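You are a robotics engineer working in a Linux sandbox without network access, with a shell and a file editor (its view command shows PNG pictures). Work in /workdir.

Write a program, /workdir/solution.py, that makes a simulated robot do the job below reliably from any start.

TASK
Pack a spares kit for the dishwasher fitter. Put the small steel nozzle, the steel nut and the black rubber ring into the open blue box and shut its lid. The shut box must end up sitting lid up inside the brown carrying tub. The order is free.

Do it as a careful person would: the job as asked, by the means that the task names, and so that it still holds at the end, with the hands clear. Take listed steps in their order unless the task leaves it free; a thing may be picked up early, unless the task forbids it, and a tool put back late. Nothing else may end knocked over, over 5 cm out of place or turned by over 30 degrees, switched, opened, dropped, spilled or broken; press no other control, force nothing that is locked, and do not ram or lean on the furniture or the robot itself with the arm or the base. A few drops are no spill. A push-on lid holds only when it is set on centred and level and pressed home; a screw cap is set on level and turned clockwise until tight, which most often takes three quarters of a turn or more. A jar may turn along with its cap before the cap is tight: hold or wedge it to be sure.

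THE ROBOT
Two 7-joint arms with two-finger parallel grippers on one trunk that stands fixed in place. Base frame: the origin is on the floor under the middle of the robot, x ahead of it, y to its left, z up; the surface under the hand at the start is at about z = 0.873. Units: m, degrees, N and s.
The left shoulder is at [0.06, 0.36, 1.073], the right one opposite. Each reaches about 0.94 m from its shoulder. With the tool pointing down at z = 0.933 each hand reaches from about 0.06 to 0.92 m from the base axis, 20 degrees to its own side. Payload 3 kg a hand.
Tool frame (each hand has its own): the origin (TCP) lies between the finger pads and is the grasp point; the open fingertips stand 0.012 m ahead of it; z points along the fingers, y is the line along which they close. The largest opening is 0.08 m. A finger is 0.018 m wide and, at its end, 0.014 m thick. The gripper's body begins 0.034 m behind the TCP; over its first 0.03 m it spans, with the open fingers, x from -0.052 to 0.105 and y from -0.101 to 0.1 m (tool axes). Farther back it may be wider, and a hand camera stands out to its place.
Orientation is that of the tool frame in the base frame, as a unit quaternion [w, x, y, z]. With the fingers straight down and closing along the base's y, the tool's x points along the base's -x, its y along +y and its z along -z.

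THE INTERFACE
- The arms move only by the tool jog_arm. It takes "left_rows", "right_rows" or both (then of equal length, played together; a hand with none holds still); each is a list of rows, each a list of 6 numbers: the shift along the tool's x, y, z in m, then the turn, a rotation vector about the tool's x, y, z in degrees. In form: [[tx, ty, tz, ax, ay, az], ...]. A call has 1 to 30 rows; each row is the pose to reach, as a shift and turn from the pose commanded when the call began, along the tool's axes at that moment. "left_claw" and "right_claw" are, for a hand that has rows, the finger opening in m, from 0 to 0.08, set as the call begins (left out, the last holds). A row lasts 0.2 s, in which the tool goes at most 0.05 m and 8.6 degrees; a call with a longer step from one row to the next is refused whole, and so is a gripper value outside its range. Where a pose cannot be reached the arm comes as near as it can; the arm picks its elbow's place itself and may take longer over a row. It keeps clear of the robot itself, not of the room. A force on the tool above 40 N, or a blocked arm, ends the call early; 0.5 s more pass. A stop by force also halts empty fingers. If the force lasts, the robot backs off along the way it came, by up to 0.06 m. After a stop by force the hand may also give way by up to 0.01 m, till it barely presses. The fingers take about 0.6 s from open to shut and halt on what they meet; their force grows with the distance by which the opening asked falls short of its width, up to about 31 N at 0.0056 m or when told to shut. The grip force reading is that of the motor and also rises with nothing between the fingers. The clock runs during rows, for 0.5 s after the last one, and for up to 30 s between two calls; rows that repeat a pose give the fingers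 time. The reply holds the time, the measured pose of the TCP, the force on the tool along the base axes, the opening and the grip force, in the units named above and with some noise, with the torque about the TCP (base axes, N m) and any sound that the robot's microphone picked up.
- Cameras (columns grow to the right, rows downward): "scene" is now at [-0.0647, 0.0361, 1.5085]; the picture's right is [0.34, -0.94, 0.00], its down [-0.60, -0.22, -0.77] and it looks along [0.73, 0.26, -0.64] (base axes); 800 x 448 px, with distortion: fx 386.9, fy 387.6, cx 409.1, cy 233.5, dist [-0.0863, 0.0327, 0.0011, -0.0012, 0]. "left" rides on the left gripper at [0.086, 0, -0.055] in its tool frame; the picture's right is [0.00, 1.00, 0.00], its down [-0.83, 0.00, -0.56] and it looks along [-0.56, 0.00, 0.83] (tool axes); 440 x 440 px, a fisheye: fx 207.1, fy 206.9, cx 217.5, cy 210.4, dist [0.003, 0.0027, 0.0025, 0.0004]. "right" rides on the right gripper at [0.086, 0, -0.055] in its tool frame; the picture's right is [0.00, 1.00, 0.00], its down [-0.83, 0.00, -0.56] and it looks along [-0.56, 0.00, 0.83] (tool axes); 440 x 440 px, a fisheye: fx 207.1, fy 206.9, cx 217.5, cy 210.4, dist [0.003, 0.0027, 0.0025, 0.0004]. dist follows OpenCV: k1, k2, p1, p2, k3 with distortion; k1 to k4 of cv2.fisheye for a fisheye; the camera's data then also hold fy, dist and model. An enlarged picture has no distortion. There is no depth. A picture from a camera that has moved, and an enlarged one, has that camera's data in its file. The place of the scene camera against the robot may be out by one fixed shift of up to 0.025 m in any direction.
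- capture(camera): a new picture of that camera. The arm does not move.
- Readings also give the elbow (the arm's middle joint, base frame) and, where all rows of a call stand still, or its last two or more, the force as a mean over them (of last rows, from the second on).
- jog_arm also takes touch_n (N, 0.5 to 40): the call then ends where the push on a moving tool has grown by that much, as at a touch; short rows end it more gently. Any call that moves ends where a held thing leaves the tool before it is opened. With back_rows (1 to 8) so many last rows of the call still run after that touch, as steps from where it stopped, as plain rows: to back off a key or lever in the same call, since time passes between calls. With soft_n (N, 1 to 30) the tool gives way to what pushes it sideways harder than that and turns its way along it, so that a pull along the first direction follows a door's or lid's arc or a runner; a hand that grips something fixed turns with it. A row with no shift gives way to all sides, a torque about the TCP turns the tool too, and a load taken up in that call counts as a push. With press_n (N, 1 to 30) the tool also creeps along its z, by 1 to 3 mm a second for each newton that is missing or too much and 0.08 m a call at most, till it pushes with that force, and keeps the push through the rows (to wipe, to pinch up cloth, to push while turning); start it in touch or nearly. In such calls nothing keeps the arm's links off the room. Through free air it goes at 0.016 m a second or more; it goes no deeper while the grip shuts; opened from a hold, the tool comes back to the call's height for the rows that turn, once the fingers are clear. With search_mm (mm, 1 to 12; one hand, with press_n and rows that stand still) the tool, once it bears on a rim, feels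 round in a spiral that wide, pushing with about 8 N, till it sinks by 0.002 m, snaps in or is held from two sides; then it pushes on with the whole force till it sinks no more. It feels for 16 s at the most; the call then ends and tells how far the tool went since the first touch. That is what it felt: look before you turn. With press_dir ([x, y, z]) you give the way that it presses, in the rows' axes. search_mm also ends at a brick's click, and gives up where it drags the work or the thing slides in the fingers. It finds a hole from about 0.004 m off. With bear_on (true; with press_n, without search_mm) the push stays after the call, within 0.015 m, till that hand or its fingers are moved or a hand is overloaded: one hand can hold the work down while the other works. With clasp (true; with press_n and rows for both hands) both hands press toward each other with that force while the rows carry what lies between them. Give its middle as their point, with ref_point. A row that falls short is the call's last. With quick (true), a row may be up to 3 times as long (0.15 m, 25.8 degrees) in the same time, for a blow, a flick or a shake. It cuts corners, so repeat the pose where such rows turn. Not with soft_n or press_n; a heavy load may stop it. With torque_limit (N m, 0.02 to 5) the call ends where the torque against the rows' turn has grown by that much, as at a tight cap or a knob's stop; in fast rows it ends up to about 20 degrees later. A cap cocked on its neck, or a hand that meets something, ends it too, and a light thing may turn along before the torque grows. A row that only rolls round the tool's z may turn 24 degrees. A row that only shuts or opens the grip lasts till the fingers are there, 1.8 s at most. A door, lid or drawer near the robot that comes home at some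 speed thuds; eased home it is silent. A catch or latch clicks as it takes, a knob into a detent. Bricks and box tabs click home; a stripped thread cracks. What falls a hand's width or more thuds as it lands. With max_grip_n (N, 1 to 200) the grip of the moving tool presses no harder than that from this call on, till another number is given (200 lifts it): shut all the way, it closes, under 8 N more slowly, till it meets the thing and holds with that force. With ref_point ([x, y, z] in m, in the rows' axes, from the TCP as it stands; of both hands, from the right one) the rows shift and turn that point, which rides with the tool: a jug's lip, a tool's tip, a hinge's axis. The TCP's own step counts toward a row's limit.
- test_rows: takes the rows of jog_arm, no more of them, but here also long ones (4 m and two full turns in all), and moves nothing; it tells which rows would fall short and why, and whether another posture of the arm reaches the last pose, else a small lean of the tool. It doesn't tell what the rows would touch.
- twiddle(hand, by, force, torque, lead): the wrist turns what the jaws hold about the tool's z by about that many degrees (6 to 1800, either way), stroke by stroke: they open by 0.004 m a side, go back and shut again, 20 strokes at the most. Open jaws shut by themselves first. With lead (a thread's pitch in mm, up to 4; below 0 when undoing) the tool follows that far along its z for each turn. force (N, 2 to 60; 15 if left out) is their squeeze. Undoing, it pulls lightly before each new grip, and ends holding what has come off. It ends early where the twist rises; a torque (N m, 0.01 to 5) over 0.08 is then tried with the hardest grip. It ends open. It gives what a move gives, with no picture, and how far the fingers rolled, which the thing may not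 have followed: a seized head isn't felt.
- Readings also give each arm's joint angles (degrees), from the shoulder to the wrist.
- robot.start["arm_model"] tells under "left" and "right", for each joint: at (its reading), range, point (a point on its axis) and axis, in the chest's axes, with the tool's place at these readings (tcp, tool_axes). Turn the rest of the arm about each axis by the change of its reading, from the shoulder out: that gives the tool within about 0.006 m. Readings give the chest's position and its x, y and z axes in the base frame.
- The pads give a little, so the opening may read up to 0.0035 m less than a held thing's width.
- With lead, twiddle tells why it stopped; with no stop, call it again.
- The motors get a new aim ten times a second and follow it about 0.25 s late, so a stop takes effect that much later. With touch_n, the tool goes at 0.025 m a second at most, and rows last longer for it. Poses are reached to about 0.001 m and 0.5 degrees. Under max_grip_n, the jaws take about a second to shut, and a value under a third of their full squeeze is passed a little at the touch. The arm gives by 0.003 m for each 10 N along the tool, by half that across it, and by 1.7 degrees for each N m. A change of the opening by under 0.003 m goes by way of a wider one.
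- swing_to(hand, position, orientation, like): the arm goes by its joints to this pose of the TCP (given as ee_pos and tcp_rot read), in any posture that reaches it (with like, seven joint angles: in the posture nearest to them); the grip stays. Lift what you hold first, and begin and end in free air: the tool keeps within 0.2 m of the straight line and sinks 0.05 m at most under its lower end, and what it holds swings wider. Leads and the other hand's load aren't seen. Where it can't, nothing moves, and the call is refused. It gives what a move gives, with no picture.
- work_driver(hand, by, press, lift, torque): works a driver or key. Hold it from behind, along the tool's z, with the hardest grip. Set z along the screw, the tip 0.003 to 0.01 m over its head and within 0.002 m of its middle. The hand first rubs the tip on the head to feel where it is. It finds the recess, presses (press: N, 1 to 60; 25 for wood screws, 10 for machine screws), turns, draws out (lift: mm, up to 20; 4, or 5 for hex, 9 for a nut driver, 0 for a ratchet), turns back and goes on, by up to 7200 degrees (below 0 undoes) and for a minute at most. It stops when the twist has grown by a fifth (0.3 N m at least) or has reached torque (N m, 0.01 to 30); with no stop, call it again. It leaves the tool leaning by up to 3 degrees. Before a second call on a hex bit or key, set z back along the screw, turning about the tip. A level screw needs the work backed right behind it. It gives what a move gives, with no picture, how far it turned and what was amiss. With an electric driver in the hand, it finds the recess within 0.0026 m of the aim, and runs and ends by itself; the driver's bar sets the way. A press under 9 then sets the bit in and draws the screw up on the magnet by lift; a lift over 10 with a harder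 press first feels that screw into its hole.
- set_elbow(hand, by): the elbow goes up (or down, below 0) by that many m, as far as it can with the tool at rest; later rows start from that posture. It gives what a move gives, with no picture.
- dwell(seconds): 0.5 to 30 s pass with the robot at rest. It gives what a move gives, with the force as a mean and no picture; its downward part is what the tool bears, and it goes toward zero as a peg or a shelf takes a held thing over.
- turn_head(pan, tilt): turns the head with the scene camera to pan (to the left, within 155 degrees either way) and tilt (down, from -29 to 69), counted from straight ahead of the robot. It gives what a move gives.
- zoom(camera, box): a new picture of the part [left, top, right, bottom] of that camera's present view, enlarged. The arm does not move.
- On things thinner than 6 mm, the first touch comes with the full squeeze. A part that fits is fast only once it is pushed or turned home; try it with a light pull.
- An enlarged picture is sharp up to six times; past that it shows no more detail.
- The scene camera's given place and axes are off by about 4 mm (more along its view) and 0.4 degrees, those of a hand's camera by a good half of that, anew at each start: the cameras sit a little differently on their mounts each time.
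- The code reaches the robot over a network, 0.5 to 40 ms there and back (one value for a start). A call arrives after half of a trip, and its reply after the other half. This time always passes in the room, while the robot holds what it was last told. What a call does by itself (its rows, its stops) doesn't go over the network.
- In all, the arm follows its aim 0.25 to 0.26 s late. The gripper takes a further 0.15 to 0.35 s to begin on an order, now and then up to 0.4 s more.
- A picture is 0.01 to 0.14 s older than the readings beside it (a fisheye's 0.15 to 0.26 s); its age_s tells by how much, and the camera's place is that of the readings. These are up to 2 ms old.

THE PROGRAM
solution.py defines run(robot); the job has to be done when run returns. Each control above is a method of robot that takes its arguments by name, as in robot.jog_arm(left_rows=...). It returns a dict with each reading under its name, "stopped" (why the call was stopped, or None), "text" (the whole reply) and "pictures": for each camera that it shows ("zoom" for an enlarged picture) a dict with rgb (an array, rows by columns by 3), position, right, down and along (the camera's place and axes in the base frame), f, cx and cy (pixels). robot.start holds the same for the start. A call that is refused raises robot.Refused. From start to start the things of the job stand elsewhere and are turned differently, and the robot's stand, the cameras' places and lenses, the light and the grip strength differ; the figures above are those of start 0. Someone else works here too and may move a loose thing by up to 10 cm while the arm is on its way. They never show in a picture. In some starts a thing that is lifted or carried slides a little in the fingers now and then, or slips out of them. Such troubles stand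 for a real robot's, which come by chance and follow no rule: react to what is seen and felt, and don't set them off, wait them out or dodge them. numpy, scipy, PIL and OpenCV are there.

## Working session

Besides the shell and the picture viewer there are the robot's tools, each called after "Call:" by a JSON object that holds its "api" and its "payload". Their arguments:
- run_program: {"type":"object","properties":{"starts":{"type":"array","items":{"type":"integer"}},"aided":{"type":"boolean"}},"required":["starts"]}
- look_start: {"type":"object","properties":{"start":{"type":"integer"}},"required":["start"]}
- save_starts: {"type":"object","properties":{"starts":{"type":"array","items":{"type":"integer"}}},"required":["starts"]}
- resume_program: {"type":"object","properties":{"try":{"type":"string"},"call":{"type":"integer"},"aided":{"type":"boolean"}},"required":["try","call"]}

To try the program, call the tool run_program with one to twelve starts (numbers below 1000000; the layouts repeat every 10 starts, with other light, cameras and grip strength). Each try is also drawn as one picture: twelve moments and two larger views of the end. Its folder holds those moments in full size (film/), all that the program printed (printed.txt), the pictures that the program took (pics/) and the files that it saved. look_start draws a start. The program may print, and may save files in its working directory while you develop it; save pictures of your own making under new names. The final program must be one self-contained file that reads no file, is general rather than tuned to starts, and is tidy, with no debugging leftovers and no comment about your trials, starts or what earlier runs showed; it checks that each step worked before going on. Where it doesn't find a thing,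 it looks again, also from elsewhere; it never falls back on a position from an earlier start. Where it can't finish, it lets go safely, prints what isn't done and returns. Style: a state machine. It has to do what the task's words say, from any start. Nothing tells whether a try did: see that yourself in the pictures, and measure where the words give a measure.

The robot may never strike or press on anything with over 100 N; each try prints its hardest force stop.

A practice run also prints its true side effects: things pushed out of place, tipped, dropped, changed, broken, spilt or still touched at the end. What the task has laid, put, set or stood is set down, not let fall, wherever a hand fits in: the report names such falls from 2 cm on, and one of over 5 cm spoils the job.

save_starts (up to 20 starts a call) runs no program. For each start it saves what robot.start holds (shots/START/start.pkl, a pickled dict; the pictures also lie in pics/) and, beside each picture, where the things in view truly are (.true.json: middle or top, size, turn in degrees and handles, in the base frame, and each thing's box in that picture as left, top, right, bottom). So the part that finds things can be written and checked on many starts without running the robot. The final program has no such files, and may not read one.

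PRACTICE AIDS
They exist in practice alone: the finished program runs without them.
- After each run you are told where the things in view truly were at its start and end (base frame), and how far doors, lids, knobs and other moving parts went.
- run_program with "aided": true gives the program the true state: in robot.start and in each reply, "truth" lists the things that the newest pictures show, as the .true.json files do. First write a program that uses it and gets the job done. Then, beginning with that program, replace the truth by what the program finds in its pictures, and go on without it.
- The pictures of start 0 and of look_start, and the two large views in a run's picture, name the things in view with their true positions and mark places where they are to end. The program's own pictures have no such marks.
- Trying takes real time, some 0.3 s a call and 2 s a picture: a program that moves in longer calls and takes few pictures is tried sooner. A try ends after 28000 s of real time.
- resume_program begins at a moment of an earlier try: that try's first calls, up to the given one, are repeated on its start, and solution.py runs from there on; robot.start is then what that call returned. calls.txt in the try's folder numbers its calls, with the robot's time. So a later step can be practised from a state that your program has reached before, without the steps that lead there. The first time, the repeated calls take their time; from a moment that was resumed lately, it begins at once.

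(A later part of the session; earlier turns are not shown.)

```bash
cd /workdir; ls; ls dev runs; cat dev/p1_model.py
```

```text
dev
pics
runs
shots
solution.py
start0
dev:
e1.py
e2.py
e3.py
e4.py
lib0.py
mont.py
p1_model.py
p2_plan.py
p4_job0.py
proj0.py
t_model.py
t_plan.py
util.py

runs:
002_start1
003_start2
004_start2
005_start2
006_start9
007_start9
008_start9
009_start9
010_start0
010_start1
010_start2
"""Pack a nozzle, a nut and a rubber ring into the blue box, stand it in the brown tub and shut it.

The shut box is wider than the jaws open, so the box travels open, held by one wall, and its lid
is shut in the tub. The file has four parts: a model of the things and the arms, a planner on that
model, the finding of things in the hand cameras' pictures, and the state machine that does the job.

A pose of a hand is [x, y, z, yaw, roll, pitch] (m, degrees); all angles zero is fingers down,
closing along the base's y. A stance of the box or the tub is [x, y, z of its foot, yaw], with the
long side along its own x and the box's hinge toward its own +y.
"""
from dataclasses import dataclass, field, replace
from itertools import islice, product

import cv2
import numpy as np
from scipy import ndimage, optimize
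from scipy.spatial.transform import Rotation

# ---------------------------------------------------------------------------------------------
# The things and the arms
# ---------------------------------------------------------------------------------------------

COUNTER_Z = 0.873
LIP_HEIGHT, LIP_TO_RAIL = 0.014, 0.48
TUB_RIM, TUB_HEIGHT, TUB_FLOOR = (0.25, 0.17, 0.04), 0.13, 0.008  # rim: half sides, corner radius
TUB_FLANGE, TUB_TAPER = 0.018, 0.17
BOX_RIM, BOX_HEIGHT, BOX_FLOOR = (0.105, 0.069, 0.025), 0.043, 0.004
BOX_WALL, BOX_TAPER = 0.003, 0.14
HINGE_Y, HINGE_Z = 0.071, 0.044
LID_LENGTH, LID_DEPTH, LID_OPEN = 0.14, 0.023, 105.0

SIDE = {"left": 1, "right": -1}
SHOULDER = {"left": np.array([0.06, 0.36, 1.073]), "right": np.array([0.06, -0.36, 1.073])}
UPPER_ARM, FOREARM, FOREARM_KINK = 0.3266, 0.3928, np.radians(12.1)
WRIST_OFFSET, TOOL_LENGTH, FINGERTIP = 0.088, 0.207, 0.012
WRIST_REACH = (0.235, 0.711)  # nearer a joint's limit the arm swings its elbow out of the model
LAST_JOINT_RANGE = (-178.0, 88.0)
UP = np.array([0.0, 0.0, 1.0])
FINGERS_DOWN = np.diag([-1.0, 1.0, -1.0])

# Spheres [x, y, z, radius] in the tool frame. The radii include a safety margin.
FINGER_SPHERES = np.array([[-0.003, 0.007, 0.005, 0.011], [0.003, 0.007, 0.005, 0.011],
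                           [0, 0.008, -0.005, 0.012], [0, 0.016, -0.017, 0.013],
                           [0, 0.018, -0.028, 0.013]])
HAND_SPHERES = np.array(
    [[0, y, -0.058, 0.028] for y in np.linspace(-0.08, 0.08, 9)]
    + [[x, y, -0.046, 0.016] for x in (-0.01, 0.01) for y in (-0.091, 0.091)]
    + [[0, y, -0.087, 0.037] for y in np.linspace(-0.074, 0.074, 6)]
    + [[-0.038, y, z, 0.025] for y in (-0.015, 0.015) for z in (-0.068, -0.095)]
    + [[0.094, 0, -0.067, 0.03], [0.06, 0, -0.09, 0.02], [0, 0, -0.13, 0.056], [0, 0, -0.2, 0.06],
       [0, -0.068, -0.128, 0.04], [0, 0.068, -0.12, 0.036]])


def unit(v):
    return v / (np.linalg.norm(v, axis=-1, keepdims=True) + 1e-12)


def dot(a, b):
    return np.sum(a * b, axis=-1, keepdims=True)


def wrap(degrees):
    return (degrees + 180.0) % 360.0 - 180.0


def tool_axes(poses):
    """The tool's x, y and z axes as the columns of a matrix, for one pose or many."""
    return Rotation.from_euler("ZXY", poses[..., 3:], degrees=True).as_matrix() @ FINGERS_DOWN


def backed_off(poses, distance):
    """The poses drawn back along the fingers."""
    moved = np.array(poses, float)
    moved[..., :3] -= distance * tool_axes(moved)[..., 2]
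    return moved


def raised(poses, height):
    return poses + np.array([0, 0, height, 0, 0, 0])


def bearing(hand, points):
    """The direction from the shoulder to the points, seen from above."""
    offset = points[..., :3] - SHOULDER[hand]
    return np.degrees(np.arctan2(offset[..., 1], offset[..., 0]))


def to_world(stance, points):
    cos, sin = np.cos(np.radians(stance[..., 3])), np.sin(np.radians(stance[..., 3]))
    x, y, z = np.moveaxis(np.asarray(points, float), -1, 0)
    return np.stack([stance[..., 0] + cos * x - sin * y, stance[..., 1] + sin * x + cos * y,
                     stance[..., 2] + z], axis=-1)


def to_local(stance, points):
    cos, sin = np.cos(np.radians(stance[..., 3])), np.sin(np.radians(stance[..., 3]))
    x, y, z = np.moveaxis(points - stance[..., :3], -1, 0)
    return np.stack([cos * x + sin * y, cos * y - sin * x, z], axis=-1)


def pose_at(stance, local_pose):
    """A hand's pose in the base frame, from its pose against the box."""
    angles = local_pose[..., 3:] + stance[..., 3:] * [1, 0, 0]
    return np.concatenate([to_world(stance, local_pose[..., :3]), angles], axis=-1)


def stance_under(poses, local_pose):
    """The stance of the box that hands in these poses hold with the given grip."""
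    yaw = poses[..., 3:4] - local_pose[..., 3:4]
    offset = to_world(np.concatenate([0 * poses[..., :3], yaw], axis=-1), local_pose[..., :3])
    return np.concatenate([poses[..., :3] - offset, yaw], axis=-1)


def outline(rim, inset, z, spacing):
    """Evenly spaced points round a rounded rectangle, at the height z."""
    half_x, half_y, radius = rim
    angle = np.radians([90 * corner + a for corner in range(4) for a in range(0, 91, 15)])
    centre = np.repeat([[1, 1], [-1, 1], [-1, -1], [1, -1]], 7, axis=0) * [half_x - radius,
                                                                           half_y - radius]
    path = centre + (radius - inset) * np.column_stack([np.cos(angle), np.sin(angle)])
    path = np.vstack([path, path[0]])
    run = np.r_[0, np.cumsum(np.linalg.norm(np.diff(path, axis=0), axis=1))]
    at = np.linspace(0, run[-1], int(run[-1] / spacing), endpoint=False)
    return np.column_stack([np.interp(at, run, path[:, 0]), np.interp(at, run, path[:, 1]),
                            np.full(len(at), z)])


def swung(points, angle):
    """Points of the shut lid, in the box's frame, swung open about the hinge."""
    cos, sin = np.cos(np.radians(angle)), np.sin(np.radians(angle))
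    x, y, z = np.moveaxis(np.asarray(points, float) - [0, HINGE_Y, HINGE_Z], -1, 0)
    return np.stack([x, HINGE_Y + cos * y + sin * z, HINGE_Z - sin * y + cos * z], axis=-1)


def box_points(lid, spacing):
    """Points along the foot, the rim and the lid's two edges, in the box's frame."""
    body = [outline(BOX_RIM, BOX_TAPER * BOX_HEIGHT, 0, spacing),
            outline(BOX_RIM, 0, BOX_HEIGHT, spacing)]
    cover = [outline(BOX_RIM, 0, HINGE_Z, spacing),
             outline(BOX_RIM, 0.004, HINGE_Z + LID_DEPTH, spacing)]
    return np.vstack(body), swung(np.vstack(cover), lid)


def rim_distance(rim, points):
    """How far the points lie outside a rounded rectangle, seen from above."""
    half_x, half_y, radius = rim
    return corner_distance(np.abs(points[..., 0]) - half_x + radius,
                           np.abs(points[..., 1]) - half_y + radius) - radius


def corner_distance(a, b):
    """Signed distance from the region where both a and b are below zero."""
    return np.hypot(np.maximum(a, 0), np.maximum(b, 0)) + np.minimum(np.maximum(a, b), 0)


def box_distance(points, lid):
    """Distance from the box's walls and lid, for points in the box's frame."""
    above = points[..., 2] - BOX_HEIGHT
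    out = rim_distance(BOX_RIM, points) - BOX_TAPER * np.minimum(above, 0)
    walls = corner_distance(np.maximum(out, -BOX_WALL - out), above)
    shut = swung(points, -lid)
    off_plane = np.abs(shut[..., 2] - HINGE_Z - LID_DEPTH / 2) - LID_DEPTH / 2
    return np.minimum(walls, corner_distance(rim_distance(BOX_RIM, shut) - 0.003, off_plane))


def tub_distance(points):
    """Distance from the tub's walls, for points in the tub's frame."""
    above = points[..., 2] - TUB_HEIGHT
    out = rim_distance(TUB_RIM, points)
    return corner_distance(np.maximum(out, TUB_TAPER * np.minimum(above, 0) - TUB_FLANGE - out),
                           above)


@dataclass(eq=False)
class Thing:
    """A small thing: its kind ("ring", "steel" or "other") and the middle of its foot."""
    kind: str
    place: np.ndarray
    radius: float
    height: float

    def distance(self, points):
        offset = points - self.place
        return corner_distance(np.hypot(offset[..., 0], offset[..., 1]) - self.radius,
                               offset[..., 2] - self.height)


@dataclass
class Scene:
    """What is known of the counter. The places of packed things are in the box's frame."""
    lip_x: float
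    tub: np.ndarray
    box: np.ndarray
    lid: float = LID_OPEN
    loose: list = field(default_factory=list)
    packed: list = field(default_factory=list)

    @property
    def parts(self):
        return [thing for thing in self.loose if thing.kind != "other"]

    def in_tub(self, point):
        return rim_distance(TUB_RIM, to_local(self.tub, point[..., :3])) < -TUB_FLANGE

    def without(self, thing):
        return replace(self, loose=[other for other in self.loose if other is not thing])

    def distance(self, points):
        """Distance from the tub, the counter's raised edges and the loose things."""
        off_counter = np.minimum(points[..., 0] - self.lip_x,
                                 self.lip_x + LIP_TO_RAIL - points[..., 0])
        nearest = np.minimum(tub_distance(to_local(self.tub, points)),
                             corner_distance(off_counter, points[..., 2] - COUNTER_Z - LIP_HEIGHT))
        for thing in self.loose:
            nearest = np.minimum(nearest, thing.distance(points))
        return nearest


def arm_posture(hand, poses):
    """The elbow-up posture for each pose: whether it is easy to reach, the wrist, the forearm's
    direction and the axis of the wrist's bend."""
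    axes = tool_axes(poses)
    along = axes[:, :, 2]
    head = poses[:, :3] - TOOL_LENGTH * along
    forearm = unit(head - SHOULDER[hand])
    for _ in range(4):
        outward = unit(forearm - dot(forearm, along) * along)
        wrist = head - WRIST_OFFSET * outward
        reach = np.linalg.norm(wrist - SHOULDER[hand], axis=1, keepdims=True)
        line = (wrist - SHOULDER[hand]) / reach
        cosine = (FOREARM ** 2 + reach ** 2 - UPPER_ARM ** 2) / (2 * FOREARM * reach)
        dip = np.arccos(np.clip(cosine, -1, 1)) + FOREARM_KINK
        forearm = line * np.cos(dip) - unit(UP - dot(UP, line) * line) * np.sin(dip)
    twist = np.degrees(np.arctan2(-dot(outward, axes[:, :, 1]), -dot(outward, axes[:, :, 0])))[:, 0]
    turned = poses[:, 3] - bearing(hand, poses)
    last_joint = SIDE[hand] * (turned + wrap(twist - turned))
    easy = ((WRIST_REACH[0] < reach[:, 0]) & (reach[:, 0] < WRIST_REACH[1])
            & (LAST_JOINT_RANGE[0] < last_joint) & (last_joint < LAST_JOINT_RANGE[1])
            & (dot(forearm, along)[:, 0] < np.cos(np.radians(18))) & (dot(outward, line)[:, 0] > 0))
    return easy, wrist, forearm, SIDE[hand] * np.cross(along, outward)


def arm_spheres(hand, poses, opening):
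    """Spheres that cover the fingers (first), the hand and the wrist: centres and radii."""
    finger = FINGER_SPHERES + [0, opening / 2, 0, 0]
    rigid = np.vstack([finger, finger * [1, -1, 1, 1], HAND_SPHERES])
    centres = poses[:, None, :3] + rigid[:, :3] @ tool_axes(poses).transpose(0, 2, 1)
    _, wrist, forearm, inward = arm_posture(hand, poses)
    links = [wrist, wrist + 0.04 * inward, wrist + 0.08 * inward,
             wrist + 0.08 * inward - 0.08 * forearm, wrist + 0.05 * inward - 0.16 * forearm,
             wrist - 0.22 * forearm]
    return (np.concatenate([centres, np.stack(links, axis=1)], axis=1),
            np.r_[rigid[:, 3], 0.063, 0.063, 0.063, 0.055, 0.065, 0.075])
```

```bash
cd /workdir; cat dev/p2_plan.py
```

```text
# ---------------------------------------------------------------------------------------------
# Planning
# ---------------------------------------------------------------------------------------------

STANDOFF = 0.06  # a hand stops this far from its goal, looks, and goes on by touch
FREE_Z = COUNTER_Z + 0.225  # above this height the fingers pass over everything
TRAVEL_HEIGHTS = COUNTER_Z + np.array([0.08, 0.11, 0.15, 0.19, 0.225, 0.26])
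REST = {hand: np.array([0.37, 0.46 * side, 1.25, 0, 0, 0]) for hand, side in SIDE.items()}
WALL_OPENING, WALL_DEPTH, WALL_ROLL = 0.03, 0.013, 8.5
JAW_SLACK = 0.018


@dataclass
class Load:
    """What goes along with a hand: its opening, and a part or the box if it holds one."""
    opening: float
    part: Thing = None
    box_grip: np.ndarray = None


@dataclass
class Transfer:
    """A planned move of a part or of the box: the hand's pose where it takes and where it leaves it."""
    hand: str
    take: np.ndarray
    leave: np.ndarray
    load: Load
    cost: float


def clearance(scene, hand, poses, load):
    """The gap between the arm with its load and all else, for each pose; -1 if out of reach."""
    gaps = np.full(len(poses), -1.0)
    easy = arm_posture(hand, poses)[0] if len(poses) else np.zeros(0, bool)
    if not easy.any():
        return gaps
    poses = poses[easy]
    centres, radii = arm_spheres(hand, poses, load.opening)
    fingers = 2 * len(FINGER_SPHERES)
    gap = np.min(centres[:, fingers:, 2] - radii[fingers:], axis=1) - COUNTER_Z - TUB_FLOOR
    if load.part:
        centres = np.concatenate([centres, poses[:, None, :3]], axis=1)
        radii = np.r_[radii, load.part.radius + 0.003]
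    box = scene.box if load.box_grip is None else stance_under(poses, load.box_grip)[:, None]
    local = to_local(box, centres)
    nearest = np.minimum(scene.distance(centres), box_distance(local, scene.lid))
    for thing in scene.packed:
        nearest = np.minimum(nearest, thing.distance(local))
    gap = np.minimum(gap, np.min(nearest - radii, axis=1))
    if load.box_grip is not None:
        gap = np.minimum(gap, box_clearance(scene, box[:, 0]))
    gaps[easy] = gap
    return gaps


def box_clearance(scene, stances):
    """The gap between the box in each of these stances and all else."""
    hull = np.vstack(box_points(scene.lid, 0.02))
    gap = np.min(scene.distance(to_world(stances[:, None], hull)), axis=1)
    for thing in scene.loose:
        local = to_local(stances, thing.place + thing.height * UP)
        gap = np.minimum(gap, corner_distance(rim_distance(BOX_RIM, local) - thing.radius,
                                              -local[:, 2]))
    return gap - 0.01


def approach_clearance(scene, hand, poses, load):
    """The least gap on the straight way from the standoff to each pose."""
    gaps = clearance(scene, hand, poses, load)
    for distance in (STANDOFF, STANDOFF / 2):
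        free = gaps > 0
        if free.any():
            gaps[free] = np.minimum(gaps[free], clearance(scene, hand,
                                                          backed_off(poses[free], distance), load))
    return gaps


def in_steps(way, shift, turn):
    """The way cut into steps no longer than the shift and the turn, without its first pose."""
    steps = []
    for a, b in zip(way, way[1:]):
        size = max(np.linalg.norm(b[:3] - a[:3]) / shift, np.linalg.norm(b[3:] - a[3:]) / turn)
        steps.extend(np.linspace(a, b, int(np.ceil(size)) + 1)[1:])
    return np.array(steps or [way[-1]])


def is_free(scene, hand, way, load, least=0.0):
    return clearance(scene, hand, in_steps(way, 0.012, 5.0), load).min() > least


def climb(scene, hand, pose, height, load, least):
    """A pose at the height that the hand gets to on a free straight line, or None."""
    if pose[2] >= height:
        return pose
    homeward = unit((SHOULDER[hand] - pose[:3]) * [1, 1, 0])
    for direction in (UP, -tool_axes(pose)[:, 2], UP + 0.5 * homeward, UP + 1.2 * homeward):
        top = pose + np.r_[direction * (height - pose[2]) / direction[2], 0, 0, 0]
        if is_free(scene, hand, [pose, top], load, least):
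            return top
    return None


def route(scene, hand, start, goal, load):
    """A free way up, across and down from the start to the goal, or None. A load goes as low
    as it can, so that it hasn't far to fall; an empty hand goes over everything."""
    ends = clearance(scene, hand, np.array([start, goal]), load)
    if ends[1] <= 0:
        return None
    least = min(0.006, 0.8 * ends[1], max(ends[0] - 0.002, -0.01))
    loaded = load.part is not None or load.box_grip is not None
    heights = TRAVEL_HEIGHTS if loaded else sorted(TRAVEL_HEIGHTS, key=lambda z: abs(z - FREE_Z))
    across = np.r_[np.cross(UP, unit((goal - start)[:3] * [1, 1, 0])), 0, 0, 0]
    for height in heights:
        first = climb(scene, hand, start, height, load, least)
        last = climb(scene, hand, goal, height, load, least)
        if first is None or last is None:
            continue
        for detour in (0, 0.07, -0.07, 0.14, -0.14):
            way = [first, (first + last) / 2 + detour * across, last]
            if is_free(scene, hand, way, load, least):
                return [start, *way, goal]
    return None


def can_come_to(scene, hand, pose, load):
    return route(scene, hand, REST[hand], backed_off(pose, STANDOFF), load) is not None


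def with_whole_turns(poses):
    """The poses, each also with its yaw a whole turn more and less: the wrist may allow only one."""
    poses = poses.copy()
    poses[:, 3] = wrap(poses[:, 3])
    return np.concatenate([poses + [0, 0, 0, turn, 0, 0] for turn in (0, 360, -360)])


def awkwardness(hand, poses, gaps):
    """A cost for small gaps, a leaning hand, a twisted wrist and a stretched arm."""
    twist = SIDE[hand] * (poses[:, 3] - bearing(hand, poses)) + 30
    reach = np.linalg.norm(arm_posture(hand, poses)[1] - SHOULDER[hand], axis=1)
    return (200 * np.maximum(0.01 - gaps, 0) + np.abs(poses[:, 5]) / 25 + (twist / 180) ** 2
            + 20 * np.maximum(reach - 0.68, 0))


def best_of(hand, poses, gaps, count, extra=0.0):
    """The cheapest free poses, as pairs of cost and pose."""
    free = gaps > 0
    if not free.any():
        return []
    costs = awkwardness(hand, poses[free], gaps[free]) + np.broadcast_to(extra, len(gaps))[free]
    return [(costs[i], poses[free][i]) for i in np.argsort(costs)[:count]]


def part_opening(part):
    return 2 * part.radius + JAW_SLACK


def pinch_height(pitch):
    """How high the TCP stands when the fingertips are just clear of a surface."""
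    pitch = np.radians(np.abs(pitch))
    return FINGERTIP * np.cos(pitch) + 0.009 * np.sin(pitch) + 0.0015


def part_grips(scene, hand, part):
    """The best poses in which to pinch a loose part."""
    poses = np.array([[*part.place[:2], part.place[2] + pinch_height(pitch), yaw, 0, pitch]
                      for yaw in range(-240, 241, 15) for pitch in (0, 12, -12, 24, -24)])
    gaps = approach_clearance(scene.without(part), hand, poses, Load(part_opening(part)))
    return best_of(hand, poses, gaps, 12)


def part_drops(scene, hand, part, pitch):
    """The best poses in which to set a part down in the box. The ends are filled first, which
    leaves room for the fingers with the last part."""
    spots = np.array([[x, y, BOX_FLOOR + pinch_height(pitch), yaw + flip, 0, pitch]
                      for x in np.linspace(-0.06, 0.06, 13) for y in (-0.034, -0.022, -0.01, 0.004, 0.018)
                      for yaw in (-50, -25, 0, 25, 50) for flip in (90, 270)])
    misfit = 25 * (0.06 - np.abs(spots[:, 0])) + 20 * np.abs(spots[:, 1] + 0.01)
    poses = with_whole_turns(pose_at(scene.box, spots))
    gaps = approach_clearance(scene.without(part), hand, poses, Load(2 * part.radius, part))
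    return best_of(hand, poses, gaps, 12, np.tile(misfit, 3))


def plan_packing(scene, part):
    """The best way for either hand to put the part into the box where it stands, or None."""
    options = []
    load = Load(2 * part.radius, part)
    for hand in SIDE:
        grips = part_grips(scene, hand, part)
        drops = {pitch: part_drops(scene, hand, part, pitch) for pitch in {g[5] for _, g in grips}}
        options += [Transfer(hand, take, leave, load, a + b + abs(take[3] - leave[3]) / 200)
                    for a, take in grips for b, leave in drops[take[5]]]
    return first_workable(scene.without(part), scene, sorted(options, key=lambda t: t.cost))


def after_packing(scene, move):
    part = move.load.part
    place = to_local(scene.box, move.leave[:3]) * [1, 1, 0] + BOX_FLOOR * UP
    return replace(scene.without(part), packed=scene.packed + [replace(part, place=place)])


def plan_all_packing(scene):
    """The first of a row of moves that pack all parts into the box where it stands, or None.
    The widest part goes first where it can, while the box has most room."""
    for part in sorted(scene.parts, key=lambda part: -part.radius):
        move = plan_packing(scene, part)
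        if move is None:
            return None
        if len(scene.parts) == 1 or plan_all_packing(after_packing(scene, move)):
            return move
    return None


def plan_any_packing(scene):
    return next(filter(None, (plan_packing(scene, part) for part in scene.parts)), None)


def first_workable(scene, scene_before, options):
    """The first transfer whose ways there, across and away are all free."""
    blocked = set()
    for move in islice((m for m in options if not {m.take.tobytes(), m.leave.tobytes()} & blocked), 12):
        empty = Load(move.load.opening)
        grip = move.load.box_grip
        after = scene if grip is None else replace(scene, box=stance_under(move.leave, grip))
        if not can_come_to(scene_before, move.hand, move.take, empty):
            blocked.add(move.take.tobytes())
        elif not can_come_to(after, move.hand, move.leave, empty):
            blocked.add(move.leave.tobytes())
        elif route(scene, move.hand, backed_off(move.take, STANDOFF),
                   backed_off(move.leave, STANDOFF), move.load):
            return move
    return None


def wall_grips():
    """Grips on the front and side walls in the box's frame, rolled to lie flat on the sloping
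    wall so that the box hangs level, each with a cost for the twist that it puts on the pads."""
    inset = BOX_WALL / 2 + BOX_TAPER * WALL_DEPTH
    spots = [(x, inset - BOX_RIM[1], 0, 12 * abs(x)) for x in (0, 0.025, -0.025, 0.05, -0.05)]
    spots += [(side * (BOX_RIM[0] - inset), y, 90 * side, 0.3 + 12 * (0.025 - y))
              for side in (1, -1) for y in (0.025, 0.005, -0.015)]
    grips = [([x, y, BOX_HEIGHT - WALL_DEPTH, yaw + flip, -WALL_ROLL if flip else WALL_ROLL, pitch], cost)
             for (x, y, yaw, cost), flip, pitch in product(spots, (0, 180), (0, 12, -12, 24, -24))]
    return np.array([grip for grip, _ in grips]), np.array([cost for _, cost in grips])


def box_grips(scene, hand):
    """The best grips on the box where it stands: cost, the hand's pose and its pose against the box."""
    grips, costs = wall_grips()
    poses = with_whole_turns(pose_at(scene.box, grips))
    gaps = approach_clearance(scene, hand, poses, Load(WALL_OPENING))
    return [(cost, pose, np.r_[to_local(scene.box, pose[:3]), pose[3] - scene.box[3], pose[4:]])
            for cost, pose in best_of(hand, poses, gaps, 40, np.tile(costs, 3))]


def box_drops(scene, hand, grip, stances, costs, count):
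    """The best poses in which a hand with this grip sets the box down in one of the stances."""
    poses = with_whole_turns(pose_at(stances, np.tile(grip, (len(stances), 1))))
    gaps = approach_clearance(scene, hand, poses, Load(WALL_OPENING, box_grip=grip))
    return best_of(hand, poses, gaps, count, np.tile(costs, 3))


def tub_stances(scene):
    """Stances for the box on the tub's floor, with a cost for lying off its middle."""
    spots = np.array(list(product(np.arange(-0.12, 0.121, 0.02), (0, -0.02, 0.02, -0.04, 0.04),
                                  (0, 90, 180, 270))))
    places = to_world(scene.tub, np.column_stack([spots[:, :2], np.full(len(spots), TUB_FLOOR)]))
    stances = np.column_stack([places, scene.tub[3] + spots[:, 2]])
    free = box_clearance(scene, stances) > 0
    return stances[free], 4 * np.linalg.norm(spots[free, :2], axis=1)


def counter_stances(scene):
    """Free stances for the box on the counter, cheapest near the middle with the lid to the back."""
    stances = np.array([[x, y, COUNTER_Z, yaw] for x in scene.lip_x + np.arange(0.1, 0.39, 0.04)
                        for y in np.arange(-0.44, 0.2, 0.04) for yaw in range(-180, 180, 30)])
    stances = stances[~scene.in_tub(stances)]
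    stances = stances[box_clearance(scene, stances) > 0.005]
    return stances, (6 * np.linalg.norm(stances[:, :2] - [0.58, -0.05], axis=1)
                     + np.abs(wrap(stances[:, 3] + 90)) / 120)


def plan_box_move(scene, stances, costs, suits, tries):
    """The best way to carry the box to one of the stances after which the scene suits, or None."""
    options = {}
    for hand in SIDE:
        for a, take, grip in box_grips(scene, hand):
            for b, leave in box_drops(scene, hand, grip, stances, costs, 60):
                x, y, _, yaw = stance_under(leave, grip)
                options.setdefault((round(x, 3), round(y, 3), round(yaw) % 360), []).append(
                    Transfer(hand, take, leave, Load(WALL_OPENING, box_grip=grip),
                             a + b + abs(take[3] - leave[3]) / 200))
    groups = [sorted(group, key=lambda t: t.cost) for group in options.values()]
    unsuited = []
    for group in sorted(groups, key=lambda group: group[0].cost):
        stance = stance_under(group[0].leave, group[0].load.box_grip)
        if any(np.linalg.norm(stance[:2] - other[:2]) < 0.03 and abs(wrap(stance[3] - other[3])) < 5
               for other in unsuited):
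            continue
        move = first_workable(scene, scene, group)
        if move and suits(replace(scene, box=stance)):
            return move
        unsuited.append(stance)
        if len(unsuited) == tries:
            break
    return None


def plan_box_into_tub(scene, tries=10):
    """A way to carry the box into the tub so that the rest of the job can be done there."""
    def suits(after):
        return ((not after.parts or plan_all_packing(after))
                and plan_lid_push(after) and plan_lid_press(after))

    return plan_box_move(scene, *tub_stances(scene), suits, tries)


def plan_next_move(scene):
    """The next transfer of a part or of the box, with as few moves of the box as will do."""
    def shift_until(suits):
        return plan_box_move(scene, *counter_stances(scene), suits, 20)

    if not scene.parts:
        return plan_box_into_tub(scene) or shift_until(lambda after: plan_box_into_tub(after, 3))
    return (plan_all_packing(scene) or plan_box_into_tub(scene) or shift_until(plan_all_packing)
            or plan_any_packing(scene) or shift_until(plan_any_packing))


def plan_lid_push(scene):
    """A hand and its way for pushing the lid over from behind with shut fingers, or None. The
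    push ends well past the angle from which the lid sinks by its own weight."""
    angles = np.linspace(scene.lid + 9, max(scene.lid - 50, 10), 7)
    options = []
    for hand, x, yaw, pitch in product(SIDE, (0, 0.05, -0.05), range(0, 360, 30),
                                       (0, 12, -12, 24, -24)):
        tip = [x, HINGE_Y - LID_LENGTH + 0.016, HINGE_Z + LID_DEPTH + 0.014]
        arc = np.array([[*swung(tip, angle), yaw, 0, pitch] for angle in angles])
        for way in np.split(with_whole_turns(pose_at(scene.box, arc)), 3):
            options.append((hand, way, 5 * abs(x)))
    best = []
    for hand in SIDE:
        ways = np.array([way for owner, way, _ in options if owner == hand])
        extra = np.array([cost for owner, _, cost in options if owner == hand])
        gaps = approach_clearance(scene, hand, ways[:, 0], Load(0))
        for step in (2, 4, 6):
            free = gaps > 0
            gaps[free] = np.minimum(gaps[free], clearance(replace(scene, lid=0), hand,
                                                          ways[free, step], Load(0)))
        free = np.flatnonzero(gaps > 0)
        if len(free):
            costs = awkwardness(hand, ways[free, 0], gaps[free]) + extra[free]
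            best += [(cost, hand, ways[i]) for cost, i in zip(costs, free)]
    for _, hand, way in sorted(best, key=lambda option: option[0])[:8]:
        if can_come_to(scene, hand, way[0], Load(0)):
            return hand, way
    return None


def plan_lid_press(scene):
    """A hand and the pose in which its shut fingers stand just over the shut lid's catch, or None."""
    shut = replace(scene, lid=0)
    spots = np.array([[0, y, HINGE_Z + LID_DEPTH + pinch_height(pitch) + 0.008, yaw, 0, pitch]
                      for y in (-0.045, -0.03) for yaw in range(0, 360, 30)
                      for pitch in (0, 12, -12)])
    poses = with_whole_turns(pose_at(scene.box, spots))
    best = []
    for hand in SIDE:
        gaps = approach_clearance(shut, hand, poses, Load(0))
        best += [(cost, hand, pose) for cost, pose in best_of(hand, poses, gaps, 4)]
    for _, hand, pose in sorted(best, key=lambda option: option[0]):
        if can_come_to(shut, hand, pose, Load(0)):
            return hand, pose
    return None
```

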